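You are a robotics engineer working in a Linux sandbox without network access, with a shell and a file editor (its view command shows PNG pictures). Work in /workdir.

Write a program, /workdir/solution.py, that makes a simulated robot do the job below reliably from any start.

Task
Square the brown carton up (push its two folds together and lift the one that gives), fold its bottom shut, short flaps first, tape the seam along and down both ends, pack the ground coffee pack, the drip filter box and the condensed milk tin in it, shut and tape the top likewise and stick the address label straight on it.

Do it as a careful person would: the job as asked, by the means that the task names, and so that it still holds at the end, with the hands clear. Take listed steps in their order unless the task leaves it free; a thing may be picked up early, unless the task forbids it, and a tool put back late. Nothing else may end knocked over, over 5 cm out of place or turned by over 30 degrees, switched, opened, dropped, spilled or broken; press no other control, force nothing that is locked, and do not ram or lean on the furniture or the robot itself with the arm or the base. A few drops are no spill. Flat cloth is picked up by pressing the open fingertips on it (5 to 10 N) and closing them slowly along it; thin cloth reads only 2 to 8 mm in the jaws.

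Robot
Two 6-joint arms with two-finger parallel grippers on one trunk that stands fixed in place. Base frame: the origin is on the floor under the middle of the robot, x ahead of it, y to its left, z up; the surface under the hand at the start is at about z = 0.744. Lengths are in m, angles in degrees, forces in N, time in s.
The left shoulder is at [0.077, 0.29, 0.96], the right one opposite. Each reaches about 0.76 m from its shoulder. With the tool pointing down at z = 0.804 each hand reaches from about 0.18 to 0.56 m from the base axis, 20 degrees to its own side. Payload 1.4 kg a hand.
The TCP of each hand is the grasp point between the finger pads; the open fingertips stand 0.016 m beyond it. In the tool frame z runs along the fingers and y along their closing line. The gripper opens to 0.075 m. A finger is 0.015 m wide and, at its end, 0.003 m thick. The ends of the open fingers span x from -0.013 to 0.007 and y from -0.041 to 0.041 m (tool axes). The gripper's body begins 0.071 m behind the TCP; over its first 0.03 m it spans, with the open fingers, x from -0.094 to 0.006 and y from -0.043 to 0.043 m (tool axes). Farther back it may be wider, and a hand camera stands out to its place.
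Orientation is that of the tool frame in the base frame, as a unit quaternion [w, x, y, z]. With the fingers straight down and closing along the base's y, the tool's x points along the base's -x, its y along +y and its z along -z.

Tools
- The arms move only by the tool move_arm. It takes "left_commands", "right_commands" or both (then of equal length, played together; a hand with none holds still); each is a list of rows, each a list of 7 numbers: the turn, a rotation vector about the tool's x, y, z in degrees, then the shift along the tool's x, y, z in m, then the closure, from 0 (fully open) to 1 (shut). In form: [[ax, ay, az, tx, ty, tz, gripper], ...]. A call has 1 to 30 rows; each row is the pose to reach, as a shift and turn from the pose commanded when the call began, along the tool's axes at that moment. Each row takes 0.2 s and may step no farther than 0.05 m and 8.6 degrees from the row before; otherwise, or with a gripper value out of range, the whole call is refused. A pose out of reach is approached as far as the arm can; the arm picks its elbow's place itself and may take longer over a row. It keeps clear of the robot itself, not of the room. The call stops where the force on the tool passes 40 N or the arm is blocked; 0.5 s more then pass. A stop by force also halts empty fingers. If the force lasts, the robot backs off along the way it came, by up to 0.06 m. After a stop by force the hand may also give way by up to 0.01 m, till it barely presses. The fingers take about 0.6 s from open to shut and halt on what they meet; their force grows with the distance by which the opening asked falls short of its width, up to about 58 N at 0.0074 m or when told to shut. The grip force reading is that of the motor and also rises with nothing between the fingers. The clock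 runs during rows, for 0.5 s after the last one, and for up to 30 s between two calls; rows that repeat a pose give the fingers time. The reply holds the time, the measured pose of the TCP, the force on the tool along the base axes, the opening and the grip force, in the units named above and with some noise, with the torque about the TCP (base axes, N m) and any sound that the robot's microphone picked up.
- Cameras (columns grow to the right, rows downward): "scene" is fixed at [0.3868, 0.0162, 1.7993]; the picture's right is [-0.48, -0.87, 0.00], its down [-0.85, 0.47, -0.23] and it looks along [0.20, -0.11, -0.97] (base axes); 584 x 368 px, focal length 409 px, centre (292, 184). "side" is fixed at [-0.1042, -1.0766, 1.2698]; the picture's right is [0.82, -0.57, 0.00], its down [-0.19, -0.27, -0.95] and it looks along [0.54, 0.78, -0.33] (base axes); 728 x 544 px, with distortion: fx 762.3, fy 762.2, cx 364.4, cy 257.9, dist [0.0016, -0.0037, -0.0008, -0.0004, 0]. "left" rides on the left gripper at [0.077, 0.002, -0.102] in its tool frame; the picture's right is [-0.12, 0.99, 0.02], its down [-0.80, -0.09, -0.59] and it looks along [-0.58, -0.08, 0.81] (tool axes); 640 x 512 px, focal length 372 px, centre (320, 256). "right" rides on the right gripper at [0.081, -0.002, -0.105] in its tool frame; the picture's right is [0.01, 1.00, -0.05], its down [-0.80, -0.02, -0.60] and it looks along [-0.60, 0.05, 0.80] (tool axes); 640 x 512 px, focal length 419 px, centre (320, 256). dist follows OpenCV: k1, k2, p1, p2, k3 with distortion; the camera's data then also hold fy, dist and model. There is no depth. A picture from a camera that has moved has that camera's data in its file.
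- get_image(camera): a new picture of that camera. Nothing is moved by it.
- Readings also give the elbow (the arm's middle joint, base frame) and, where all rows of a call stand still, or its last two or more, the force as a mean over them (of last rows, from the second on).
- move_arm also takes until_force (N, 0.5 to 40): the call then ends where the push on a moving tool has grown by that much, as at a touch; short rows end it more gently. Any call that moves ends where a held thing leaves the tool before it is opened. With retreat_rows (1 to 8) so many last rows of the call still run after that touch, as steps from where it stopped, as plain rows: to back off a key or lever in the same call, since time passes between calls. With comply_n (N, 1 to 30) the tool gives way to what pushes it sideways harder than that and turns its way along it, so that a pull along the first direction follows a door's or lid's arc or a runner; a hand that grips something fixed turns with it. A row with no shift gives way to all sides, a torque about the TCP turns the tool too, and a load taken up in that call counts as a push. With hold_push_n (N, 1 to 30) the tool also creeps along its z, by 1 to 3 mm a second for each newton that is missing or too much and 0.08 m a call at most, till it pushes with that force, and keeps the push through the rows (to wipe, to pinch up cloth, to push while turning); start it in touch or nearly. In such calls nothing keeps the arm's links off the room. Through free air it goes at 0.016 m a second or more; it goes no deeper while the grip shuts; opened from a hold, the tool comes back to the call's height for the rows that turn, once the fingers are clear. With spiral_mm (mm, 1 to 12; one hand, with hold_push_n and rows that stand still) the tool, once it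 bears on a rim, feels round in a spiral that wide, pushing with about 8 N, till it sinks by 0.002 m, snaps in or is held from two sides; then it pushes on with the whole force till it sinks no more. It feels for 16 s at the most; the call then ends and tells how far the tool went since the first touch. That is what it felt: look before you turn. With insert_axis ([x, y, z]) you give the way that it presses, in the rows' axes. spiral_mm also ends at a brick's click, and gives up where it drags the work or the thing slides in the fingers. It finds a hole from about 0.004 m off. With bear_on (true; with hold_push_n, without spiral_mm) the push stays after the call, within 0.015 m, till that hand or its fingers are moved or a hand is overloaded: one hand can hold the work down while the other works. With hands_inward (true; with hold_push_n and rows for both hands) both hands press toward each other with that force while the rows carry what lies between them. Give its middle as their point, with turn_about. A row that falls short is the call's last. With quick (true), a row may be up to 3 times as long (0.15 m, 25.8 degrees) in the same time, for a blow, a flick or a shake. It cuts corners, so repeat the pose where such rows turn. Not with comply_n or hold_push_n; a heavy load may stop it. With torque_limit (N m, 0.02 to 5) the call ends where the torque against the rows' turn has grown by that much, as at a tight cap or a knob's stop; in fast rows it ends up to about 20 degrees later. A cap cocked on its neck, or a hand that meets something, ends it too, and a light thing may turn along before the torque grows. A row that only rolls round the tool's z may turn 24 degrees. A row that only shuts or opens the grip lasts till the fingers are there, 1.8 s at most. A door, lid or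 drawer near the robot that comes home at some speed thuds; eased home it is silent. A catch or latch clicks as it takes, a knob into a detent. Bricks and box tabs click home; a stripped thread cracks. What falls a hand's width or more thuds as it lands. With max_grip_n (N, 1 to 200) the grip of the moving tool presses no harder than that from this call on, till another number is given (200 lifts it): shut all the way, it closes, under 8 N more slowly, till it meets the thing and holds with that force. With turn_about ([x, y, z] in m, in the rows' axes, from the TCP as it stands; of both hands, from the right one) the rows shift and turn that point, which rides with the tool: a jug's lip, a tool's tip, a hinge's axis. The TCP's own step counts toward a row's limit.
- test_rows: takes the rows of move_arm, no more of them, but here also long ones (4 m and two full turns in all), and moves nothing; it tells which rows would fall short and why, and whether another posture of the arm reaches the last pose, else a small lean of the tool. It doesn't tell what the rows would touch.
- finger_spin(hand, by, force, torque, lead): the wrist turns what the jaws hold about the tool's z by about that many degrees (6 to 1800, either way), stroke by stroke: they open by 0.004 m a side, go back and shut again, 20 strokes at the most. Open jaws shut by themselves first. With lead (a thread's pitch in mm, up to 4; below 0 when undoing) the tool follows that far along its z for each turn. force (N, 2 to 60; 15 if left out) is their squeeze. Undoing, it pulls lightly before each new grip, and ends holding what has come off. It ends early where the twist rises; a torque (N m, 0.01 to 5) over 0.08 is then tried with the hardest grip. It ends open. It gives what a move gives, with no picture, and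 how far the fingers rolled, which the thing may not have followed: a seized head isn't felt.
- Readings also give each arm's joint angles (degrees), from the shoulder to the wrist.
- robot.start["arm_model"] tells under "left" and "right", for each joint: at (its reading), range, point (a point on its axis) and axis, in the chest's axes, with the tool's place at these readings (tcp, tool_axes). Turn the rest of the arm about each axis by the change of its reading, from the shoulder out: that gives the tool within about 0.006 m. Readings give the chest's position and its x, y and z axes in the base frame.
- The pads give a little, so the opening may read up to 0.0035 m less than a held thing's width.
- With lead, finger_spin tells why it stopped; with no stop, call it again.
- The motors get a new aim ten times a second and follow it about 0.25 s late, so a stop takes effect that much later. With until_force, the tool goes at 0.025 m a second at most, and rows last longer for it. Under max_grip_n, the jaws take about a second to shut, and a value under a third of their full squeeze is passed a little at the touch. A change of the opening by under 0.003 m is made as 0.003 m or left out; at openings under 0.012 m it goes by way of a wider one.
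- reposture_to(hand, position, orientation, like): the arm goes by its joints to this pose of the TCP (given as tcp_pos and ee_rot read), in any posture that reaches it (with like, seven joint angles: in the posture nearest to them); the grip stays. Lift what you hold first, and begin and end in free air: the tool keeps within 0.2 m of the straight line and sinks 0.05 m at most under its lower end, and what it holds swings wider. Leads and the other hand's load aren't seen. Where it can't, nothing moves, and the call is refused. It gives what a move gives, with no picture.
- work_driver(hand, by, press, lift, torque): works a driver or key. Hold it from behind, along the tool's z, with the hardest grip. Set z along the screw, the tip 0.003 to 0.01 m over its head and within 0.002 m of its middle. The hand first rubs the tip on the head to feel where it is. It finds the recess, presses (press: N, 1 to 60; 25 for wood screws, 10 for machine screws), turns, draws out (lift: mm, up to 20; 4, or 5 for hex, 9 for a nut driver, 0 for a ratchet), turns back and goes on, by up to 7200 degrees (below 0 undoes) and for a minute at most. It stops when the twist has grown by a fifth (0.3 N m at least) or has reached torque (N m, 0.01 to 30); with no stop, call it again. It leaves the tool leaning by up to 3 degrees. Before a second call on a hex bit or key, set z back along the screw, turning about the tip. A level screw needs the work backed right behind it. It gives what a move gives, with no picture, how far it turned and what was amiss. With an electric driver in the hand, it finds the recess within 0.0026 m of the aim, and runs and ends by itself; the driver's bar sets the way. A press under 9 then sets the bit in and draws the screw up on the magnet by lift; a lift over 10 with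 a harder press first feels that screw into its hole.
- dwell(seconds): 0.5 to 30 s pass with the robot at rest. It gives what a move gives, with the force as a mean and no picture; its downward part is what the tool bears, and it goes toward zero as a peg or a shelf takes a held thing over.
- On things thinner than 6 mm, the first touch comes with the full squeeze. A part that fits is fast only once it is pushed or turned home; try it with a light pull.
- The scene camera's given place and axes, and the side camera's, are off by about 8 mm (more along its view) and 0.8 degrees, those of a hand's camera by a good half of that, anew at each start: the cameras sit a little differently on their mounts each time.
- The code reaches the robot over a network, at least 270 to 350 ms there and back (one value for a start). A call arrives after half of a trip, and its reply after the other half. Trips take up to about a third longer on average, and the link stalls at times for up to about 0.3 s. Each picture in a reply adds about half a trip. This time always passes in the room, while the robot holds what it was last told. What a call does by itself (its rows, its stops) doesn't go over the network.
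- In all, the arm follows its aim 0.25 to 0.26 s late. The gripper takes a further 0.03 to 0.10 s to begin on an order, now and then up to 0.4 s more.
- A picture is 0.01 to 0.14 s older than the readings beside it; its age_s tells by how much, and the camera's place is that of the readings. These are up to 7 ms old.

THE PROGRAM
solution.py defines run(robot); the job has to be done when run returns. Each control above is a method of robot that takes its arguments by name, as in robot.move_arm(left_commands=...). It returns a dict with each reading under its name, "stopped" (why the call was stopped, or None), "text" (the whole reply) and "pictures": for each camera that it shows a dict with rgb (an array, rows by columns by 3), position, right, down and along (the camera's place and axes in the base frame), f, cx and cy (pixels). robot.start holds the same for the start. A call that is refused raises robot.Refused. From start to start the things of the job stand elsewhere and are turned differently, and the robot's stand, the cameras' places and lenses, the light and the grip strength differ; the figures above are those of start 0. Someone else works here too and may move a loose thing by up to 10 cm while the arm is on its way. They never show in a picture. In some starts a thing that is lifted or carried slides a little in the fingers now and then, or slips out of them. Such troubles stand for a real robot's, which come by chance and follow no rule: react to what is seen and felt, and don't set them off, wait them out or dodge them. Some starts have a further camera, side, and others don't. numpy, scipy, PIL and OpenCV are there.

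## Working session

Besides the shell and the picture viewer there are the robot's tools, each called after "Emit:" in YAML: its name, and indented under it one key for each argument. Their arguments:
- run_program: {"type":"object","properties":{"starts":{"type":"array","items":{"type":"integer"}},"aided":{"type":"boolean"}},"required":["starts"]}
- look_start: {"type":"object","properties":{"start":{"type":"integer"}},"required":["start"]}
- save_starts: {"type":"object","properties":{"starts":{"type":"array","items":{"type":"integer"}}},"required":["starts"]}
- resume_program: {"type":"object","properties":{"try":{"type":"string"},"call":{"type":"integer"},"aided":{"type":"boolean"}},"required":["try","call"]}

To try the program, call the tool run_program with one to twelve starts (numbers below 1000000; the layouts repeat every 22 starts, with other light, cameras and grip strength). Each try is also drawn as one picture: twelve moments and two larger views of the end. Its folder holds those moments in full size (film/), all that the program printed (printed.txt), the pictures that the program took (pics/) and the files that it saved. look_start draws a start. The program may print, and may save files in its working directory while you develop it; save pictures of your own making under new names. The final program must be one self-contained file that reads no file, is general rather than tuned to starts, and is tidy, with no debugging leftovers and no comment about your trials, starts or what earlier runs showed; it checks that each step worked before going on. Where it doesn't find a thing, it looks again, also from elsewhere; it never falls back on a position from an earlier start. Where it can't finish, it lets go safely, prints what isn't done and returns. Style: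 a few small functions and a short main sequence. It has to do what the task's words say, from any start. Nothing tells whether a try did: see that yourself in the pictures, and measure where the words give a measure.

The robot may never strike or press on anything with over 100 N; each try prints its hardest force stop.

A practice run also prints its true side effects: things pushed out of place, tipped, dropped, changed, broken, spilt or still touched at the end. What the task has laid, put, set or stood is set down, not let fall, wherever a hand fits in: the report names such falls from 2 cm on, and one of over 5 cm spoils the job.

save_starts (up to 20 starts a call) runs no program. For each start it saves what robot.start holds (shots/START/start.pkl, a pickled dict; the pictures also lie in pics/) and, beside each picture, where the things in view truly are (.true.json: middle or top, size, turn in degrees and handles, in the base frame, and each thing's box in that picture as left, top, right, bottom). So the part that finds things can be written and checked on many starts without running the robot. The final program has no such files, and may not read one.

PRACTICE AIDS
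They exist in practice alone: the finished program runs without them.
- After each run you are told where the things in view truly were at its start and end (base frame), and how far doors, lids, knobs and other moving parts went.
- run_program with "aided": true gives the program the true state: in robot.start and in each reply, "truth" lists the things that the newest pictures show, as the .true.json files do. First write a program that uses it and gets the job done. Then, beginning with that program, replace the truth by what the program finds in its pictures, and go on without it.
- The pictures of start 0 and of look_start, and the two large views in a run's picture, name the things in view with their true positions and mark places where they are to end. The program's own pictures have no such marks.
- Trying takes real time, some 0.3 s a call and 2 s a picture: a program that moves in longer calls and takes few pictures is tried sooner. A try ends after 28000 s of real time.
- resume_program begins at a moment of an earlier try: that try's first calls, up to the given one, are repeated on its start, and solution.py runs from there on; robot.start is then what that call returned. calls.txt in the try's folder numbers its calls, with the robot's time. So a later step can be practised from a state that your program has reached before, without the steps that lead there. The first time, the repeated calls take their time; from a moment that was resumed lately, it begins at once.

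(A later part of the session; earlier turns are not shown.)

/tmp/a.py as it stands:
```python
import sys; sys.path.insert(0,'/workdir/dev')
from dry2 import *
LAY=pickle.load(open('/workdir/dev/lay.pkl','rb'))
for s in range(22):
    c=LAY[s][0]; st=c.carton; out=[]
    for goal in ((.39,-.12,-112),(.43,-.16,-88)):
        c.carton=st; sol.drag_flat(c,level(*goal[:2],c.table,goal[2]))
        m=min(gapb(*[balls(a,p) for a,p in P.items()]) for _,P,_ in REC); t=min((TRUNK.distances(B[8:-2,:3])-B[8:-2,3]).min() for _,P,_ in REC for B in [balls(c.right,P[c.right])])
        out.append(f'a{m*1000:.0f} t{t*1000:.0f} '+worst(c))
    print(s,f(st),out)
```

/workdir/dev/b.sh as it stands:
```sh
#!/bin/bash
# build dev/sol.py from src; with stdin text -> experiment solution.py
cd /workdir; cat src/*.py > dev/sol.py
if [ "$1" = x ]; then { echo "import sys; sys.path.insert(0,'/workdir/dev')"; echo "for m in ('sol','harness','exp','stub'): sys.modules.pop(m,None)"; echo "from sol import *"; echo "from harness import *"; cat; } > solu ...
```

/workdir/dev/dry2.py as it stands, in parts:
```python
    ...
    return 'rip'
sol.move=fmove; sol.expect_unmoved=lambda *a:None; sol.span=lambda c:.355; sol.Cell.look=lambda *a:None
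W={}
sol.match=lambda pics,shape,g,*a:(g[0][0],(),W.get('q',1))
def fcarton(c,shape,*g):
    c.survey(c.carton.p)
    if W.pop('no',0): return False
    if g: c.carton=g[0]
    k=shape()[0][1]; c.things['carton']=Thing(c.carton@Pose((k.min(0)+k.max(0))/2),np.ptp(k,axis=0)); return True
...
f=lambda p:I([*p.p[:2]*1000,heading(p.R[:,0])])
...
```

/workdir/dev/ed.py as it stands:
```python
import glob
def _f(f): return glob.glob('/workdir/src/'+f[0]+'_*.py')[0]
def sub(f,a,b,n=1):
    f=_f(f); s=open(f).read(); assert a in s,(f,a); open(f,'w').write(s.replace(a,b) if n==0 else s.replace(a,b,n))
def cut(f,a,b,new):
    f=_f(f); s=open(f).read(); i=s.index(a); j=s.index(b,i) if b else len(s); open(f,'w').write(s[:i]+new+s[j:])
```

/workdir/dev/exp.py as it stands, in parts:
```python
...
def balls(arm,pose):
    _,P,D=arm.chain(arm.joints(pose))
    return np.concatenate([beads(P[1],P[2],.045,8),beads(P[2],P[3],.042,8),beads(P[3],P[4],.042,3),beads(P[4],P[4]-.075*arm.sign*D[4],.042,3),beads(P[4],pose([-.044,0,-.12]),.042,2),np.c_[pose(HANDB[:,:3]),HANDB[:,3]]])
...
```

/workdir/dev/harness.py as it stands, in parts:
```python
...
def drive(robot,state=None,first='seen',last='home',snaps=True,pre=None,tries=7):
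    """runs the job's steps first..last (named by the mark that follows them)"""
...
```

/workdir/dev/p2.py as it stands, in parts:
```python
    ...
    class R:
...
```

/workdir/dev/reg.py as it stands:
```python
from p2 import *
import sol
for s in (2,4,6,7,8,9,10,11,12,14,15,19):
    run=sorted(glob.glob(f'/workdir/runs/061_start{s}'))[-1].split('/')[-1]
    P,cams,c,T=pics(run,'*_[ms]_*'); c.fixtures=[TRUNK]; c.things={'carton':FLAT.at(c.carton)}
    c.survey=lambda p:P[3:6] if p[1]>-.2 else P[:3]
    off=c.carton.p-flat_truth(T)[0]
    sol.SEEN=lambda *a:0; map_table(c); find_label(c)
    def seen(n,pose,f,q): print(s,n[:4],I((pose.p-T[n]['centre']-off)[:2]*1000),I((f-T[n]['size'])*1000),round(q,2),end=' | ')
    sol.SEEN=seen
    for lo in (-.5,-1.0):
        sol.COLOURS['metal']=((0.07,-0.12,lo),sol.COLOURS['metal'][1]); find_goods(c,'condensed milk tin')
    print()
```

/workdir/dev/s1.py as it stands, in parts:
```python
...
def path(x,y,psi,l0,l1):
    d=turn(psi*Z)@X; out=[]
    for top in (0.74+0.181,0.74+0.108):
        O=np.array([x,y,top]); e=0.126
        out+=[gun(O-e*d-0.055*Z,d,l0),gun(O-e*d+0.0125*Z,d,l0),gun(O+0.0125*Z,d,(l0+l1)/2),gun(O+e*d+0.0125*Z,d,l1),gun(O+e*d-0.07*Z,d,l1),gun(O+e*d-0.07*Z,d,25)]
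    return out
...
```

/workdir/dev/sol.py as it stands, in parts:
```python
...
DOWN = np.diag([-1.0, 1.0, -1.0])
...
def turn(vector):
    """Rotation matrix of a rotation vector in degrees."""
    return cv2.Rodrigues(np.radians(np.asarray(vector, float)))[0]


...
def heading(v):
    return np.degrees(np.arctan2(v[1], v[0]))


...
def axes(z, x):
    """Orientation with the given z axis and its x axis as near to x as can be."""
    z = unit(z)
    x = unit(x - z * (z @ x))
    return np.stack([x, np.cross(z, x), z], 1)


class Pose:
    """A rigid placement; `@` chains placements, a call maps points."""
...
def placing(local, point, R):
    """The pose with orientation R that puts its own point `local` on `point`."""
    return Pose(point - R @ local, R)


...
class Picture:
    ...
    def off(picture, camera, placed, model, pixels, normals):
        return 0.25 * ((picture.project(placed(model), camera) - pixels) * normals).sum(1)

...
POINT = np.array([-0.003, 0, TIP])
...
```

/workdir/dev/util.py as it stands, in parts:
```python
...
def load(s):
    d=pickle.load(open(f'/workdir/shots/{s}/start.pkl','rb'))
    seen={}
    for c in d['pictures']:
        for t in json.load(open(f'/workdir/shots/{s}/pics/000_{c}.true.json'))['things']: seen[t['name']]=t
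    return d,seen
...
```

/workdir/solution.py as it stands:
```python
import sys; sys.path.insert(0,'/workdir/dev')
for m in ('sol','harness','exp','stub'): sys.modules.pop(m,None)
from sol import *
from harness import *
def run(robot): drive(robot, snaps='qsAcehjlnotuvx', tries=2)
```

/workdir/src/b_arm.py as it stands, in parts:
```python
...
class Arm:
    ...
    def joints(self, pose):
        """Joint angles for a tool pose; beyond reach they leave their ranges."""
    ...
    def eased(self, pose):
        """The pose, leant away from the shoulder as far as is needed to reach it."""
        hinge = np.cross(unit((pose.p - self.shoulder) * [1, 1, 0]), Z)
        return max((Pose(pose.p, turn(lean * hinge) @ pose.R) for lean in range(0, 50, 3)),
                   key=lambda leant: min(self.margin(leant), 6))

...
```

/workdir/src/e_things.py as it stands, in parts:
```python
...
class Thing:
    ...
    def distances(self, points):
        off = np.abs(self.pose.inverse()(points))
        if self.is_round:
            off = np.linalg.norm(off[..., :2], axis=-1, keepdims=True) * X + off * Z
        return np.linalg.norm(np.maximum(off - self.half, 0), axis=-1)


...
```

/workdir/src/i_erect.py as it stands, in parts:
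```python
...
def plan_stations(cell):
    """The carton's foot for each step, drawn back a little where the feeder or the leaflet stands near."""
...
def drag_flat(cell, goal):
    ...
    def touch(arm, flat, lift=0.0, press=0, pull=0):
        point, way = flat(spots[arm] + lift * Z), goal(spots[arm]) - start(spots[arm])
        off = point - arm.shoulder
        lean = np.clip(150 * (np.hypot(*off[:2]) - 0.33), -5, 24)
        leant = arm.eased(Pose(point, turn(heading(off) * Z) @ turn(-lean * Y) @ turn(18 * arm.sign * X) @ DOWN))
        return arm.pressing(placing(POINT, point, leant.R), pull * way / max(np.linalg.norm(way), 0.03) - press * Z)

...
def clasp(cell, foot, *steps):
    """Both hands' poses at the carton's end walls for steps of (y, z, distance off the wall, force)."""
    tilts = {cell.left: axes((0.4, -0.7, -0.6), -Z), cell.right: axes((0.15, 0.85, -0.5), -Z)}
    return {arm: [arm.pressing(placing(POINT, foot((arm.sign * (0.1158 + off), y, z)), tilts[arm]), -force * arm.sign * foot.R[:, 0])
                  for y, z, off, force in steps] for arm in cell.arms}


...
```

```bash
cd /workdir/dev; sed -i 's/def fcarton(c,shape,\*g):/def fcarton(c,shape,*g,least=0):/; s/sol.Cell.look=lambda \*a:None/sol.is_taped_=sol.is_taped\nclass FP:\n    pose=Pose(); hidden=0; shades=np.zeros((2,2,3)); cover=lambda *a:0\n    def sample(s,im,P): return np.array([0,1,1,0.])[:,None]+0*P[...,0]\nsol.Cell.look=lambda *a:FP()/' dry2.py; python3 /tmp/a.py; sed -i "s/for lo in (-.5,-1.0):/for lo in (-1.3,-1.9):/; s/sol.COLOURS\['metal'\]=((0.07,-0.12,lo),sol.COLOURS\['metal'\]\[1\])/sol.COLOURS['blue']=((-9,-9,lo),sol.COLOURS['blue'][1])/" reg.py; python3 reg.py
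```

```text
0 498,-149,-62 ['a192 t66 ', 'a192 t142 ']
1 448,-157,-88 ['a196 t67 ', 'a190 t144 ']
2 448,-55,-82 ['a185 t67 ', 'a185 t139 ']
3 367,-88,-82 ['a191 t67 ', 'a189 t132 ']
4 411,-112,-91 ['a194 t66 ', 'a186 t140 ']
5 428,-252,-116 ['a198 t73 ', 'a199 t83 ']
6 421,-54,-111 ['a172 t72 ', 'a172 t115 ']
7 491,-150,-97 ['a194 t67 ', 'a191 t143 ']
8 485,-215,-44 ['a188 t66 ', 'a188 t142 ']
9 437,-159,-31 ['a144 t66 ', 'a144 t142 ']
10 412,42,-72 ['a174 t70 ', 'a174 t140 ']
11 462,-166,-5 ['a57 t67 ', 'a57 t137 ']
12 477,-158,-129 ['a175 t66 ', 'a175 t110 ']
13 310,-189,-116 ['a198 t-22 rtrunk-22@drag_flat:1270', 'a193 t-22 rtrunk-22@drag_flat:1270']
14 466,-175,-98 ['a198 t67 ', 'a196 t137 ']
15 485,-69,-56 ['a182 t67 ', 'a182 t145 ']
16 430,-95,-78 ['a187 t66 ', 'a184 t140 ']
17 474,-106,-97 ['a187 t66 ', 'a187 t140 ']
18 447,-117,-81 ['a193 t66 ', 'a188 t137 ']
19 458,-46,-13 ['a108 t68 ', 'a109 t137 ']
20 420,-28,-67 ['a165 t68 ', 'a165 t144 ']
21 475,-59,-31 ['a148 t67 ', 'a148 t140 ']
2 cond 4,3 -1,1,-1 0.49 | 2 cond 4,3 -1,1,-1 0.49 | 
4 cond 8,0 -1,-3,-3 0.64 | 4 cond 8,0 -1,-3,-3 0.64 | 
6 cond 2,2 -2,0,4 0.43 | 6 cond 3,2 -2,0,4 0.47 | 
7 cond 3,0 0,-5,-2 0.43 | 7 cond 3,0 -1,-5,-3 0.44 | 
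8 cond -1,2 -2,-4,-4 0.59 | 8 cond -1,2 -2,-4,-4 0.59 | 
9 cond 7,2 -3,-2,-4 0.55 | 9 cond 7,2 -3,-2,-4 0.56 | 
10 cond -1,2 -2,4,1 0.44 | 10 cond -1,2 -2,3,1 0.46 | 
11 cond 4,0 -3,2,3 0.46 | 11 cond 4,0 -3,2,3 0.46 | 
12 cond 3,-1 1,-3,-3 0.57 | 12 cond 3,-1 1,-3,-3 0.57 | 
14 cond 2,2 -5,-2,1 0.45 | 14 cond 2,2 -5,-2,1 0.45 | 
15 cond 5,2 0,-2,-6 0.6 | 15 cond 5,2 0,-2,-6 0.6 | 
19 cond 6,3 2,2,-4 0.48 | 19 cond 6,3 2,2,-4 0.48 | 
```

```bash
cd /workdir/dev; python3 - <<'E'
from ed import *
sub('i','''        lean = np.clip(150 * (np.hypot(*off[:2]) - 0.33), -5, 24)
        leant = arm.eased(Pose(point, turn(heading(off) * Z) @ turn(-lean * Y) @ turn(18 * arm.sign * X) @ DOWN))
''','''        lean, spin = (np.interp(np.hypot(*off[:2]), (0.17, 0.3, 0.49), by) for by in ((-5, -5, 24), (-70, 0, 0)))
        leant = arm.eased(Pose(point, turn(heading(off) * Z) @ turn((18 * arm.sign, -lean, 0)) @ DOWN @ turn(spin * Z)))
''')
E
./b.sh; sed -i 's/in range(22)/in (5,11,13,10)/' /tmp/a.py; python3 /tmp/a.py; (OMP_NUM_THREADS=1 timeout 570 python3 dry2.py 0 5 8 12 13 14 21 11 9 19 20 10)
```

```text
5 428,-252,-116 ['a188 t74 ', 'a189 t84 ']
11 462,-166,-5 ['a60 t73 ', 'a60 t133 ']
13 310,-189,-116 ['a182 t22 ', 'a182 t22 ']
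10 412,42,-72 ['a175 t77 ', 'a175 t137 ']
0 (19s) rest 550,-550,30 m0.59; flat 390,-160,-104 m0.48; [bottom: rq3-2@fold_short_flaps:1437 lq2-4@press_shut:1504]; [lying: rq5-5@slide:1362 rq3-4@tip_over:1381]; grou:l460,-50,160; drip:l435,0,-140; cond:l435,-25,0
5 (21s) rest 175,-550,-20 m0.74; flat 410,-160,-104 m0.25; grou:l585,150,-20; [bottom: rq3-2@fold_short_flaps:1437 lq2-5@press_shut:1504]; [lying: rq3-8@slide:1362]; [upright: rq3-1@survey:682]; grou:l410,-25,40; drip:l410,-50,0; cond:l410,-25,160
8 (22s) rest 550,-600,20 m-0.11; flat 410,-160,-96 m0.30; drip:l660,200,160; raising 0.30; [bottom: rq3-1@fold_short_flaps:1437]; [lying: rq5-5@slide:1362 rq3-4@tip_over:1381]; grou:l460,-25,120; drip:l435,-50,80; cond:l435,-25,60
12 (24s) rest 175,-525,20 m0.72; flat 430,-80,-112 m0.14; grou:l585,175,0; drip:l635,275,160; cond:l660,100,-140; [room: lq2-4@set_down:1047]; [tube: lq2-1@square_up:1286]; [lying: rq3-6@slide:1362 rleaf-24@slide:1362]; grou:l360,-50,40; drip:l335,-75,140; cond:l335,-75,140
13 (33s) rest 150,-625,-40 m-0.04; flat 410,-100,-112 m0.23; grou:l535,175,60; cond:l585,275,60; [bottom: rq5-3@fetch_gun:1591]; [lying: rq3-10@slide:1362 rleaf-23@slide:1362]; grou:l360,-50,40; drip:l360,-50,40; cond:l360,-50,140; [tin: lq2-5@set_down:1048]; [top: rq5-3@let_go:1038]
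14 (23s) rest 550,-575,30 m0.67; flat 450,-40,-112 m0.11; grou:l460,250,60; drip:l660,225,140; [lying: rq3-5@slide:1362 rq5-3@slide:1362]; grou:l435,-25,60; drip:l435,-50,80; cond:l435,-25,160; [tin: lq3-7@set_down:1047]
21 (21s) rest 575,-500,40 m0.70; flat 410,-220,-104 m0.18; [tube: lq2-5@square_up:1286 lq3-3@park:663]; raising 0.18; [lying: rq3-5@slide:1362 rq5-3@slide:1362]; grou:l410,0,60; drip:l385,-25,0; cond:l385,-25,0; slide 420,-160,-70; [way: rq3-4@slide:1362 rq5-2@slide:1362]
11 (22s) rest 450,-600,20 m0.59; flat 430,-80,-112 m0.28; drip:l560,275,0; [lying: rq5-6@slide:1362 rq3-2@tip_over:1381]; grou:l435,-25,0; drip:l410,-25,120; cond:l410,-50,40; slide 420,-140,-80; [way: rq5-5@slide:1362]
9 (23s) rest 550,-550,30 m0.59; flat 430,-180,-104 m0.32; [room: rq2-6@let_go:1038 rq3-3@survey:682]; [bottom: rq3-7@pick:1017]; [lying: rq3-10@slide:1362]; [upright: rq3-3@survey:682]; grou:l385,-50,60; [coffee: rq3-2@pick:1017]; drip:l385,-25,40; cond:l385,-50,0; [top: rq3-7@pick:1017]; slide 420,-100,-100; [way: rq3-10@slide:1362]; [home: rq2-4@pick:1017]
19 (15s) rest 600,-475,40 m0.64; flat 410,-120,-104 m0.37; [inverted: lq3-3@stand_up:1343]; [lying: rq3-5@slide:1362 rq5-3@slide:1362]; grou:l385,0,100; drip:l385,-50,100; [tin: rq3-7@pick:1017 rq2-9@stow:1632]; slide 460,-120,-90; [way: rq3-3@slide:1362 rq5-4@slide:1362]
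20 (23s) rest 525,-525,30 m0.33; flat 430,-120,-104 m0.58; [bottom: rq3-1@fold_short_flaps:1437]; [lying: rq5-6@slide:1362 rq3-4@tip_over:1381]; grou:l335,-25,100; drip:l335,-50,0; cond:l335,-25,0; slide 380,-100,-100; [way: rq5-5@slide:1362]
10 (24s) rest 600,-400,60 m0.12; flat 430,-40,-112 m0.38; [room: rq2-5@set_down:1049]; [tube: lq3-2@raise_walls:1322]; [bottom: rq2-5@pick:1018]; [lying: rq3-5@slide:1362 rq5-3@slide:1362]; [upright: rq3-2@survey:682]; grou:l360,-50,20; drip:l335,-50,0; cond:l335,-50,100; [top: rq2-5@fetch_gun:1591]; slide 460,-80,-100; [way: rq3-4@slide:1362 rq5-2@slide:1362]; [home: rq2-5@pick:1018]
```

```bash
cd /workdir/dev; cat > /tmp/a.py <<'E'
import sys; sys.path.insert(0,'/workdir/dev')
from dry2 import *
LAY=pickle.load(open('/workdir/dev/lay.pkl','rb'))
for s in (12,13,9):
  c=LAY[s][0]; plan_stations(c); R=c.right; print(s,f(c.stations['tape bottom']),f(c.stations['tip']),[ (k,t['centre'],t['size'],t['yaw']) for k,t in LAY[s][1].items() if 'leaf' in k])
  for d in ((.15,.85,-.5),(.15,.85,-.8),(.3,.8,-.6),(.25,.8,-.9),(.15,.7,-1)):
    out=[]
    for foot,(y,z,off) in ((c.stations['tape bottom'],(-.045,.217,.05)),(c.stations['tape bottom'],(-.045,.127,.03)),(c.stations['tape bottom'],(-.045,.127,0)),(c.stations['tip'],(-.045,.127,0)),(c.stations['tip'],(-.01,.192,0)),(c.stations['tip'],(.045,.125,.03))):
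        P=placing(POINT,foot((.1158+off,y,z)),axes(d,-Z)); B=balls(R,P); dd=c.fixtures[1].distances(B[8:-2,:3])-B[8:-2,3]
        q=R.joints(P); out.append(f'{dd.min()*1000:.0f}({dd.argmin()+8}) q{q[3]:.0f},{q[5]:.0f}')
    print('  ',d,' | '.join(out))
E
python3 /tmp/a.py
```

```text
12 430,-210,-49 440,-150,-88 [('leaflet', [0.577, -0.479, 0.87], [0.42, 0.193, 0.265], -131.0)]
   (0.15, 0.85, -0.5) -1(21) q116,-119 | -24(21) q86,-117 | 3(21) q78,-114 | 90(21) q58,-106 | 99(21) q71,-102 | 13(21) q69,-105
   (0.15, 0.85, -0.8) 34(24) q102,-107 | 7(21) q75,-105 | 35(21) q68,-102 | 121(24) q52,-94 | 128(24) q67,-92 | 43(24) q63,-95
   (0.3, 0.8, -0.6) 39(21) q84,-97 | 11(21) q60,-95 | 40(21) q54,-92 | 131(21) q37,-82 | 140(21) q50,-79 | 53(21) q45,-82
   (0.25, 0.8, -0.9) 56(24) q87,-94 | 30(21) q63,-92 | 58(21) q57,-89 | 143(24) q42,-81 | 150(24) q57,-79 | 66(24) q52,-82
   (0.15, 0.7, -1) 56(24) q93,-97 | 33(24) q67,-95 | 59(24) q62,-92 | 143(24) q48,-83 | 150(24) q64,-82 | 66(24) q59,-86
13 430,-210,-49 420,-135,-88 []
   (0.15, 0.85, -0.5) 1(21) q115,-119 | -23(21) q86,-117 | 4(21) q77,-114 | 115(21) q53,-103 | 124(21) q66,-99 | 36(21) q63,-103
   (0.15, 0.85, -0.8) 37(24) q102,-107 | 7(21) q75,-105 | 35(21) q68,-102 | 146(24) q48,-91 | 152(24) q63,-89 | 67(24) q58,-93
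   (0.3, 0.8, -0.6) 41(21) q84,-97 | 12(21) q60,-95 | 41(21) q53,-92 | 157(21) q32,-79 | 165(24) q46,-76 | 77(21) q40,-80
   (0.25, 0.8, -0.9) 59(24) q87,-94 | 30(21) q63,-92 | 58(21) q57,-89 | 168(24) q39,-78 | 174(24) q54,-76 | 89(24) q48,-80
   (0.15, 0.7, -1) 59(24) q93,-97 | 36(24) q67,-95 | 62(24) q62,-92 | 168(24) q45,-80 | 174(24) q61,-80 | 89(24) q54,-84
9 430,-210,-49 440,-150,-88 []
   (0.15, 0.85, -0.5) 259(21) q116,-119 | 228(21) q86,-117 | 237(21) q78,-114 | 291(21) q58,-106 | 289(21) q71,-102 | 212(21) q69,-105
   (0.15, 0.85, -0.8) 255(21) q102,-107 | 225(21) q75,-105 | 237(21) q68,-102 | 301(21) q52,-94 | 300(21) q67,-92 | 218(21) q63,-95
   (0.3, 0.8, -0.6) 272(27) q84,-97 | 244(27) q60,-95 | 261(21) q54,-92 | 323(21) q37,-82 | 323(21) q50,-79 | 242(21) q45,-82
   (0.25, 0.8, -0.9) 267(21) q87,-94 | 237(21) q63,-92 | 252(21) q57,-89 | 320(21) q42,-81 | 320(21) q58,-79 | 235(21) q52,-82
   (0.15, 0.7, -1) 255(21) q93,-97 | 225(21) q68,-95 | 242(21) q62,-92 | 314(21) q48,-83 | 314(21) q64,-82 | 229(21) q59,-86
```

```bash
cd /workdir/dev; python3 - <<'E'
from ed import *
sub('i','axes((0.15, 0.85, -0.5), -Z)','axes((0.2, 0.85, -0.72), -Z)')
E
cd ..
dev/b.sh x <<'E'
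def run(robot): drive(robot, snaps='qsAcehjlotuvx', tries=3)
E
cd dev; OMP_NUM_THREADS=1 python3 dry2.py 13 9
```

```text
13 (31s) rest 150,-625,-40 m-0.04; flat 410,-100,-112 m0.23; grou:l535,175,60; cond:l585,275,60; [bottom: rq5-3@fetch_gun:1591]; grou:l360,-50,40; drip:l360,-50,40; cond:l360,-50,140; [tin: lq2-5@set_down:1048]; [top: rq5-3@let_go:1038]
9 (22s) rest 550,-550,30 m0.59; flat 430,-180,-104 m0.32; [room: rq2-6@let_go:1038 rq3-3@survey:682]; [bottom: rq3-7@pick:1017]; grou:l385,-50,60; [coffee: rq3-2@pick:1017]; drip:l385,-25,40; cond:l385,-50,0; [top: rq3-7@pick:1017]; slide 420,-100,-100; [way: rq3-1@slide:1362]; [home: rq2-4@pick:1017]
```

Emit:
run_program:
  starts: [0,3,5,11,12,13,24,29,31,32]
  aided: true

```text
start 0: the program ran to its end; ended at 1159 s after 558 calls; force stops 0; side effects: none; picture: runs/073_start0/film.png
truly, at the start (base frame, m): brown carton middle [0.49, -0.149, 0.745], turned -63.0 degrees; ground coffee pack middle [0.527, 0.162, 0.765], turned -74.0 degrees; brown carton inside top [0.451, -0.17, 0.822], turned -63.0 degrees; drip filter box middle [0.418, 0.088, 0.777], turned 64.0 degrees; condensed milk tin middle [0.551, 0.265, 0.771], turned 113.0 degrees; address label middle [0.696, -0.044, 0.819], turned -95.0 degrees; brown carton left bottom flap middle [0.399, -0.157, 0.752], turned to 0.0 degrees (shut 90.0, open 0.0); brown carton front bottom flap middle [0.411, -0.19, 0.745], turned to 0.0 degrees (shut 90.0, open 0.0); brown carton left wall middle [0.474, -0.118, 0.752], turned to 2.0 degrees (shut 90.0, open 0.0); brown carton back bottom flap middle [0.479, -0.323, 0.754], turned to 0.0 degrees (shut 90.0, open 0.0); brown carton left top flap middle [0.55, -0.08, 0.752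], turned to 0.0 degrees (shut 90.0, open 0.0); brown carton front top flap middle [0.569, -0.109, 0.745], turned to 0.0 degrees (shut 90.0, open 0.0); brown carton right bottom flap middle [0.499, -0.353, 0.748], turned to -0.0 degrees (shut 90.0, open 0.0); brown carton back wall middle [0.559, -0.283, 0.754], turned to 178.0 degrees (shut 90.0, open 0.0); brown carton right wall middle [0.575, -0.314, 0.748], turned to 2.0 degrees (shut 90.0, open 0.0); brown carton back top flap middle [0.638, -0.242, 0.754], turned to 0.0 degrees (shut 90.0, open 0.0)
truly, at the end (base frame, m): brown carton middle [0.479, -0.205, 0.796], turned -51.0 degrees; address label middle [0.433, -0.228, 0.85], turned -143.0 degrees; brown carton back top flap middle [0.39, -0.278, 0.847], turned to 90.1 degrees (shut 90.0, open 0.0); brown carton back wall middle [0.36, -0.302, 0.796], turned to 90.5 degrees (shut 90.0, open 0.0); brown carton left top flap middle [0.373, -0.196, 0.843], turned to 89.8 degrees (shut 90.0, open 0.0); brown carton right top flap middle [0.465, -0.311, 0.843], turned to 89.8 degrees (shut 90.0, open 0.0); brown carton front top flap middle [0.449, -0.229, 0.848], turned to 87.9 degrees (shut 90.0, open 0.0); brown carton left wall middle [0.349, -0.166, 0.796], turned to 89.5 degrees (shut 90.0, open 0.0); brown carton back bottom flap middle [0.39, -0.278, 0.745], turned to 90.0 degrees (shut 90.0, open 0.0); brown carton right wall middle [0.489, -0.34, 0.796], turned to 89.5 degrees (shut 90.0, open 0.0)
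truly, parts that move: brown carton left bottom flap turns from 90 (shut) to 0 (open) degrees: 0 at the start, 0 to 91.4 on the way, 89.7 at the end; brown carton front bottom flap turns from 90 (shut) to 0 (open) degrees: 0 at the start, -0.3 to 90.3 on the way, 90 at the end; brown carton left wall turns from 90 (shut) to 0 (open) degrees: 2 at the start, 2 to 135 on the way, 89.5 at the end; brown carton back bottom flap turns from 90 (shut) to 0 (open) degrees: 0 at the start, -13.1 to 90.3 on the way, 90 at the end; brown carton left top flap turns from 90 (shut) to 0 (open) degrees: 0 at the start, 0 to 92.3 on the way, 89.8 at the end; brown carton front top flap turns from 90 (shut) to 0 (open) degrees: 0 at the start, -13.6 to 87.9 on the way, 87.9 at the end; brown carton right bottom flap turns from 90 (shut) to 0 (open) degrees: -0 at the start, -0 to 90 on the way, 89.7 at the end; brown carton back wall turns from 90 (shut) to 0 (open) degrees: 178 at the start, 45 to 178 on the way, 90.5 at the end

start 3: the program ran to its end; ended at 257 s after 148 calls; force stops 2, the hardest at 131 N; side effects: none; picture: runs/073_start3/film.png
truly, at the start (base frame, m): brown carton middle [0.365, -0.091, 0.751], turned -83.0 degrees; ground coffee pack middle [0.311, 0.262, 0.77], turned -73.0 degrees; brown carton inside top [0.32, -0.096, 0.827], turned -83.0 degrees; drip filter box middle [0.309, 0.133, 0.784], turned -24.0 degrees; condensed milk tin middle [0.382, 0.287, 0.777], turned -39.0 degrees; address label middle [0.615, 0.224, 0.824], turned -56.0 degrees; brown carton left bottom flap middle [0.276, -0.066, 0.757], turned to 0.0 degrees (shut 90.0, open 0.0); brown carton front bottom flap middle [0.276, -0.102, 0.751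], turned to 0.0 degrees (shut 90.0, open 0.0); brown carton left wall middle [0.36, -0.056, 0.757], turned to 2.0 degrees (shut 90.0, open 0.0); brown carton left top flap middle [0.445, -0.046, 0.757], turned to 0.0 degrees (shut 90.0, open 0.0); brown carton back bottom flap middle [0.295, -0.251, 0.76], turned to 0.0 degrees (shut 90.0, open 0.0); brown carton front top flap middle [0.453, -0.08, 0.751], turned to 0.0 degrees (shut 90.0, open 0.0); brown carton back wall middle [0.383, -0.24, 0.76], turned to 178.0 degrees (shut 90.0, open 0.0); brown carton right bottom flap middle [0.303, -0.285, 0.753], turned to -0.0 degrees (shut 90.0, open 0.0); brown carton right wall middle [0.387, -0.275, 0.753], turned to 2.0 degrees (shut 90.0, open 0.0); brown carton back top flap middle [0.471, -0.229, 0.76], turned to 0.0 degrees (shut 90.0, open 0.0)
truly, at the end (base frame, m): brown carton middle [0.439, -0.134, 0.751], turned -114.0 degrees; ground coffee pack middle [0.311, 0.262, 0.77], turned -73.0 degrees; brown carton inside top [0.399, -0.116, 0.827], turned -114.0 degrees; drip filter box middle [0.309, 0.133, 0.784], turned -24.0 degrees; condensed milk tin middle [0.382, 0.287, 0.777], turned -39.0 degrees; address label middle [0.615, 0.224, 0.824], turned -56.0 degrees; brown carton left bottom flap middle [0.376, -0.068, 0.757], turned to 0.0 degrees (shut 90.0, open 0.0); brown carton front bottom flap middle [0.358, -0.098, 0.751], turned to 0.0 degrees (shut 90.0, open 0.0); brown carton back bottom flap middle [0.298, -0.236, 0.76], turned to 0.0 degrees (shut 90.0, open 0.0); brown carton left wall middle [0.454, -0.102, 0.757], turned to 2.0 degrees (shut 90.0, open 0.0); brown carton right bottom flap middle [0.287, -0.269, 0.753], turned to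 -0.0 degrees (shut 90.0, open 0.0); brown carton back wall middle [0.379, -0.271, 0.76], turned to 178.0 degrees (shut 90.0, open 0.0); brown carton right wall middle [0.365, -0.304, 0.753], turned to 2.0 degrees (shut 90.0, open 0.0); brown carton left top flap middle [0.531, -0.136, 0.757], turned to 0.0 degrees (shut 90.0, open 0.0); brown carton right top flap middle [0.443, -0.338, 0.753], turned to -0.0 degrees (shut 90.0, open 0.0); brown carton back top flap middle [0.46, -0.307, 0.76], turned to 0.0 degrees (shut 90.0, open 0.0)
truly, parts that move: brown carton left bottom flap turns from 90 (shut) to 0 (open) degrees: 0 at the start, 0 to 0 on the way, 0 at the end; brown carton front bottom flap turns from 90 (shut) to 0 (open) degrees: 0 at the start, 0 to 0 on the way, 0 at the end; brown carton left wall turns from 90 (shut) to 0 (open) degrees: 2 at the start, 2 to 2 on the way, 2 at the end; brown carton left top flap turns from 90 (shut) to 0 (open) degrees: 0 at the start, 0 to 0 on the way, 0 at the end; brown carton back bottom flap turns from 90 (shut) to 0 (open) degrees: 0 at the start, 0 to 0 on the way, 0 at the end; brown carton front top flap turns from 90 (shut) to 0 (open) degrees: 0 at the start, 0 to 0 on the way, 0 at the end; brown carton back wall turns from 90 (shut) to 0 (open) degrees: 178 at the start, 178 to 178 on the way, 178 at the end; brown carton right bottom flap turns from 90 (shut) to 0 (open) degrees: -0 at the start, -0 to -0 on the way, -0 at the end
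FAILED a pose was out of reach

start 5: the program ran to its end; ended at 1304 s after 630 calls; force stops 0; side effects: none; picture: runs/073_start5/film.png
truly, at the start (base frame, m): ground coffee pack middle [0.433, -0.04, 0.77], turned -178.0 degrees; brown carton inside top [0.392, -0.244, 0.826], turned -117.0 degrees; drip filter box middle [0.602, 0.035, 0.783], turned 174.0 degrees; condensed milk tin middle [0.497, 0.081, 0.775], turned -158.0 degrees; address label middle [0.707, -0.139, 0.823], turned -133.0 degrees; brown carton left bottom flap middle [0.372, -0.194, 0.756], turned to 0.0 degrees (shut 90.0, open 0.0); brown carton front bottom flap middle [0.352, -0.224, 0.75], turned to 0.0 degrees (shut 90.0, open 0.0); brown carton back bottom flap middle [0.284, -0.357, 0.759], turned to 0.0 degrees (shut 90.0, open 0.0); brown carton left wall middle [0.448, -0.233, 0.756], turned to 2.0 degrees (shut 90.0, open 0.0); brown carton right bottom flap middle [0.272, -0.39, 0.752], turned to -0.0 degrees (shut 90.0, open 0.0); brown carton back wall middle [0.364, -0.398, 0.759], turned to 178.0 degrees (shut 90.0, open 0.0); brown carton left top flap middle [0.523, -0.271, 0.756], turned to 0.0 degrees (shut 90.0, open 0.0); brown carton front top flap middle [0.511, -0.304, 0.75], turned to 0.0 degrees (shut 90.0, open 0.0); brown carton back top flap middle [0.443, -0.438, 0.759], turned to 0.0 degrees (shut 90.0, open 0.0); red tape gun middle [0.196, -0.513, 0.777], turned -16.0 degrees; brown carton right top flap middle [0.423, -0.468, 0.752], turned to -0.0 degrees (shut 90.0, open 0.0)
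truly, at the end (base frame, m): brown carton middle [0.503, -0.205, 0.8], turned -52.0 degrees; address label middle [0.467, -0.235, 0.853], turned -144.0 degrees; red tape gun middle [0.19, -0.514, 0.777], turned -14.0 degrees; brown carton back top flap middle [0.413, -0.276, 0.851], turned to 90.1 degrees (shut 90.0, open 0.0); brown carton back wall middle [0.383, -0.3, 0.8], turned to 90.5 degrees (shut 90.0, open 0.0); brown carton left top flap middle [0.398, -0.194, 0.847], turned to 89.8 degrees (shut 90.0, open 0.0); brown carton right top flap middle [0.488, -0.311, 0.847], turned to 89.8 degrees (shut 90.0, open 0.0); brown carton left wall middle [0.374, -0.164, 0.8], turned to 89.5 degrees (shut 90.0, open 0.0); brown carton back bottom flap middle [0.413, -0.276, 0.75], turned to 90.0 degrees (shut 90.0, open 0.0)
truly, parts that move: brown carton left bottom flap turns from 90 (shut) to 0 (open) degrees: 0 at the start, 0 to 91.9 on the way, 89.7 at the end; brown carton front bottom flap turns from 90 (shut) to 0 (open) degrees: 0 at the start, -0.4 to 90.3 on the way, 90.2 at the end; brown carton back bottom flap turns from 90 (shut) to 0 (open) degrees: 0 at the start, -12.4 to 90.3 on the way, 90 at the end; brown carton left wall turns from 90 (shut) to 0 (open) degrees: 2 at the start, 2 to 135 on the way, 89.5 at the end; brown carton right bottom flap turns from 90 (shut) to 0 (open) degrees: -0 at the start, -0 to 90 on the way, 89.7 at the end; brown carton back wall turns from 90 (shut) to 0 (open) degrees: 178 at the start, 45 to 178 on the way, 90.5 at the end; brown carton left top flap turns from 90 (shut) to 0 (open) degrees: 0 at the start, 0 to 90.4 on the way, 89.8 at the end; brown carton front top flap turns from 90 (shut) to 0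 (open) degrees: 0 at the start, -12.6 to 90.2 on the way, 90.2 at the end

start 11: the program ran to its end; ended at 840 s after 402 calls; force stops 9, the hardest at 60 N; side effects: grey bench is still touched; picture: runs/073_start11/film.png
truly, at the start (base frame, m): brown carton middle [0.456, -0.176, 0.734], turned -5.0 degrees; ground coffee pack middle [0.495, 0.18, 0.755], turned 177.0 degrees; brown carton inside top [0.452, -0.221, 0.811], turned -5.0 degrees; drip filter box middle [0.476, 0.062, 0.769], turned -18.0 degrees; condensed milk tin middle [0.458, 0.314, 0.76], turned -136.0 degrees; address label middle [0.68, 0.145, 0.808], turned -82.0 degrees; brown carton left wall middle [0.421, -0.173, 0.741], turned to 2.0 degrees (shut 90.0, open 0.0); brown carton left bottom flap middle [0.414, -0.258, 0.741], turned to 0.0 degrees (shut 90.0, open 0.0); brown carton front bottom flap middle [0.449, -0.265, 0.734], turned to 0.0 degrees (shut 90.0, open 0.0); brown carton left top flap middle [0.428, -0.089, 0.741], turned to 0.0 degrees (shut 90.0, open 0.0); brown carton front top flap middle [0.464, -0.088, 0.734], turned to 0.0 degrees (shut 90.0, open 0.0); brown carton back wall middle [0.606, -0.189, 0.743], turned to 178.0 degrees (shut 90.0, open 0.0); brown carton back bottom flap middle [0.598, -0.278, 0.743], turned to 0.0 degrees (shut 90.0, open 0.0); brown carton back top flap middle [0.613, -0.1, 0.743], turned to 0.0 degrees (shut 90.0, open 0.0); brown carton right bottom flap middle [0.633, -0.277, 0.737], turned to -0.0 degrees (shut 90.0, open 0.0); red tape gun middle [0.515, -0.49, 0.761], turned -43.0 degrees
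truly, at the end (base frame, m): brown carton middle [0.632, -0.434, 0.888], turned -122.0 degrees; ground coffee pack middle [0.495, 0.18, 0.755], turned 177.0 degrees; brown carton inside top [0.67, -0.457, 0.811], turned -122.0 degrees; drip filter box middle [0.558, 0.254, 0.769], turned -20.0 degrees; condensed milk tin middle [0.458, 0.314, 0.76], turned -136.0 degrees; address label middle [0.68, 0.145, 0.808], turned -82.0 degrees; brown carton left top flap middle [0.617, -0.296, 0.811], turned to 1.2 degrees (shut 90.0, open 0.0); brown carton back top flap middle [0.554, -0.391, 0.739], turned to 6.9 degrees (shut 90.0, open 0.0); brown carton front top flap middle [0.558, -0.388, 0.878], turned to 15.3 degrees (shut 90.0, open 0.0); brown carton left wall middle [0.69, -0.34, 0.811], turned to 88.1 degrees (shut 90.0, open 0.0); brown carton back wall middle [0.63, -0.438, 0.734], turned to 91.9 degrees (shut 90.0, open 0.0); brown carton right top flap middle [0.5, -0.486, 0.811], turned to 0.4 degrees (shut 90.0, open 0.0); brown carton left bottom flap middle [0.709, -0.397, 0.812], turned to 89.8 degrees (shut 90.0, open 0.0); brown carton back bottom flap middle [0.673, -0.464, 0.772], turned to 90.1 degrees (shut 90.0, open 0.0); brown carton front bottom flap middle [0.675, -0.46, 0.85], turned to 90.2 degrees (shut 90.0, open 0.0); brown carton right wall middle [0.572, -0.531, 0.811], turned to 88.1 degrees (shut 90.0, open 0.0)
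truly, parts that move: brown carton left wall turns from 90 (shut) to 0 (open) degrees: 2 at the start, 2 to 135 on the way, 88.1 at the end; brown carton left bottom flap turns from 90 (shut) to 0 (open) degrees: 0 at the start, -0.2 to 96.6 on the way, 89.8 at the end; brown carton front bottom flap turns from 90 (shut) to 0 (open) degrees: 0 at the start, -0.8 to 90.3 on the way, 90.2 at the end; brown carton left top flap turns from 90 (shut) to 0 (open) degrees: 0 at the start, -1.6 to 1.4 on the way, 1.2 at the end; brown carton front top flap turns from 90 (shut) to 0 (open) degrees: 0 at the start, -13 to 15.3 on the way, 15.3 at the end; brown carton back wall turns from 90 (shut) to 0 (open) degrees: 178 at the start, 45 to 178 on the way, 91.9 at the end; brown carton back bottom flap turns from 90 (shut) to 0 (open) degrees: 0 at the start, -11.9 to 90.3 on the way, 90.1 at the end; brown carton back top flap turns from 90 (shut) to 0 (open) degrees: 0 at the start, -4.4 to 19.2 on the way, 6.9 at the end
FAILED stopped in row 2 (left hand): the force on the tool passed its limit at 56 N (the readings are from after the stop); the commanded pose is now the measured one

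start 12: the program ran to its end; ended at 1047 s after 527 calls; force stops 2, the hardest at 50 N; side effects: none; picture: runs/073_start12/film.png
truly, at the start (base frame, m): ground coffee pack middle [0.596, 0.089, 0.759], turned 24.0 degrees; brown carton inside top [0.437, -0.129, 0.816], turned -129.0 degrees; drip filter box middle [0.512, 0.005, 0.77], turned -18.0 degrees; condensed milk tin middle [0.431, 0.05, 0.768], turned -125.0 degrees; address label middle [0.653, -0.032, 0.812], turned -117.0 degrees; brown carton back bottom flap middle [0.308, -0.218, 0.748], turned to 0.0 degrees (shut 90.0, open 0.0); brown carton back wall middle [0.377, -0.274, 0.748], turned to 178.0 degrees (shut 90.0, open 0.0); brown carton right bottom flap middle [0.289, -0.247, 0.741], turned to -0.0 degrees (shut 90.0, open 0.0); brown carton front bottom flap middle [0.403, -0.101, 0.739], turned to 0.0 degrees (shut 90.0, open 0.0); brown carton left bottom flap middle [0.428, -0.077, 0.745], turned to 0.0 degrees (shut 90.0, open 0.0); brown carton left wall middle [0.494, -0.13, 0.745], turned to 2.0 degrees (shut 90.0, open 0.0); brown carton back top flap middle [0.446, -0.33, 0.748], turned to 0.0 degrees (shut 90.0, open 0.0); brown carton right top flap middle [0.42, -0.355, 0.741], turned to -0.0 degrees (shut 90.0, open 0.0); brown carton front top flap middle [0.54, -0.214, 0.739], turned to 0.0 degrees (shut 90.0, open 0.0); brown carton left top flap middle [0.559, -0.184, 0.745], turned to 0.0 degrees (shut 90.0, open 0.0); red tape gun middle [0.214, -0.468, 0.766], turned 16.0 degrees
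truly, at the end (base frame, m): brown carton middle [0.458, -0.22, 0.789], turned -62.0 degrees; ground coffee pack middle [0.432, -0.245, 0.766], turned -63.0 degrees; brown carton inside top [0.39, -0.256, 0.745], turned -62.0 degrees; drip filter box middle [0.333, -0.229, 0.772], turned 121.0 degrees; condensed milk tin middle [0.77, 0.171, 0.767], turned 22.0 degrees; address label middle [0.653, -0.032, 0.812], turned -117.0 degrees; brown carton left top flap middle [0.339, -0.161, 0.874], turned to 1.2 degrees (shut 90.0, open 0.0); brown carton back top flap middle [0.325, -0.298, 0.878], turned to -0.1 degrees (shut 90.0, open 0.0); brown carton front top flap middle [0.458, -0.22, 0.878], turned to -0.6 degrees (shut 90.0, open 0.0); brown carton left wall middle [0.339, -0.161, 0.789], turned to 87.5 degrees (shut 90.0, open 0.0); brown carton back wall middle [0.325, -0.298, 0.789], turned to 92.5 degrees (shut 90.0, open 0.0); brown carton right top flap middle [0.444, -0.358, 0.874], turned to 0.0 degrees (shut 90.0, open 0.0); brown carton left bottom flap middle [0.358, -0.193, 0.743], turned to 89.9 degrees (shut 90.0, open 0.0); brown carton back bottom flap middle [0.359, -0.28, 0.739], turned to 90.2 degrees (shut 90.0, open 0.0); brown carton front bottom flap middle [0.424, -0.238, 0.739], turned to 90.2 degrees (shut 90.0, open 0.0); brown carton right wall middle [0.444, -0.358, 0.789], turned to 87.5 degrees (shut 90.0, open 0.0)
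truly, parts that move: brown carton back bottom flap turns from 90 (shut) to 0 (open) degrees: 0 at the start, -11.6 to 90.3 on the way, 90.2 at the end; brown carton back wall turns from 90 (shut) to 0 (open) degrees: 178 at the start, 45 to 178 on the way, 92.5 at the end; brown carton right bottom flap turns from 90 (shut) to 0 (open) degrees: -0 at the start, -0 to 90 on the way, 89.9 at the end; brown carton front bottom flap turns from 90 (shut) to 0 (open) degrees: 0 at the start, -1.2 to 90.3 on the way, 90.2 at the end; brown carton left bottom flap turns from 90 (shut) to 0 (open) degrees: 0 at the start, 0 to 97.8 on the way, 89.9 at the end; brown carton left wall turns from 90 (shut) to 0 (open) degrees: 2 at the start, 2 to 135 on the way, 87.5 at the end; brown carton back top flap turns from 90 (shut) to 0 (open) degrees: 0 at the start, -3.2 to 1.5 on the way, -0.1 at the end; brown carton right top flap turns from 90 (shut) to 0 (open) degrees: -0 at the start, -0 to -0 on the way, 0 at the end
FAILED the condensed milk tin cannot be brought within reach

start 13: the program ran to its end; ended at 521 s after 250 calls; force stops 7, the hardest at 59 N; side effects: none; picture: runs/073_start13/film.png
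truly, at the start (base frame, m): brown carton middle [0.291, -0.195, 0.737], turned -116.0 degrees; ground coffee pack middle [0.36, -0.034, 0.755], turned -65.0 degrees; brown carton inside top [0.251, -0.175, 0.814], turned -116.0 degrees; drip filter box middle [0.635, 0.054, 0.769], turned 20.0 degrees; condensed milk tin middle [0.455, 0.061, 0.765], turned 61.0 degrees; address label middle [0.618, -0.157, 0.811], turned -129.0 degrees; brown carton left bottom flap middle [0.231, -0.126, 0.744], turned to 0.0 degrees (shut 90.0, open 0.0); brown carton left wall middle [0.307, -0.163, 0.744], turned to 2.0 degrees (shut 90.0, open 0.0); brown carton front bottom flap middle [0.212, -0.155, 0.737], turned to 0.0 degrees (shut 90.0, open 0.0); brown carton left top flap middle [0.383, -0.201, 0.744], turned to 0.0 degrees (shut 90.0, open 0.0); brown carton front top flap middle [0.371, -0.234, 0.737], turned to 0.0 degrees (shut 90.0, open 0.0); brown carton back wall middle [0.225, -0.329, 0.747], turned to 178.0 degrees (shut 90.0, open 0.0); brown carton back bottom flap middle [0.145, -0.29, 0.747], turned to 0.0 degrees (shut 90.0, open 0.0); brown carton back top flap middle [0.304, -0.369, 0.747], turned to 0.0 degrees (shut 90.0, open 0.0); brown carton right wall middle [0.209, -0.361, 0.74], turned to 2.0 degrees (shut 90.0, open 0.0); brown carton right bottom flap middle [0.133, -0.323, 0.74], turned to -0.0 degrees (shut 90.0, open 0.0)
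truly, at the end (base frame, m): ground coffee pack middle [0.516, 0.164, 0.755], turned -120.0 degrees; brown carton inside top [0.251, -0.175, 0.814], turned -116.0 degrees; drip filter box middle [0.635, 0.054, 0.769], turned 20.0 degrees; condensed milk tin middle [0.454, 0.064, 0.765], turned 59.0 degrees; address label middle [0.618, -0.157, 0.811], turned -129.0 degrees; brown carton left bottom flap middle [0.231, -0.126, 0.744], turned to 0.0 degrees (shut 90.0, open 0.0); brown carton front bottom flap middle [0.212, -0.155, 0.737], turned to 0.0 degrees (shut 90.0, open 0.0); brown carton back bottom flap middle [0.145, -0.29, 0.747], turned to 0.0 degrees (shut 90.0, open 0.0); brown carton left wall middle [0.307, -0.163, 0.744], turned to 2.0 degrees (shut 90.0, open 0.0); brown carton back wall middle [0.225, -0.329, 0.747], turned to 178.0 degrees (shut 90.0, open 0.0); brown carton right bottom flap middle [0.133, -0.323, 0.74], turned to -0.0 degrees (shut 90.0, open 0.0); brown carton right wall middle [0.209, -0.361, 0.74], turned to 2.0 degrees (shut 90.0, open 0.0); brown carton left top flap middle [0.383, -0.201, 0.744], turned to 0.0 degrees (shut 90.0, open 0.0); brown carton front top flap middle [0.371, -0.234, 0.737], turned to 0.0 degrees (shut 90.0, open 0.0); brown carton back top flap middle [0.304, -0.369, 0.747], turned to 0.0 degrees (shut 90.0, open 0.0); brown carton right top flap middle [0.285, -0.398, 0.74], turned to -0.0 degrees (shut 90.0, open 0.0)
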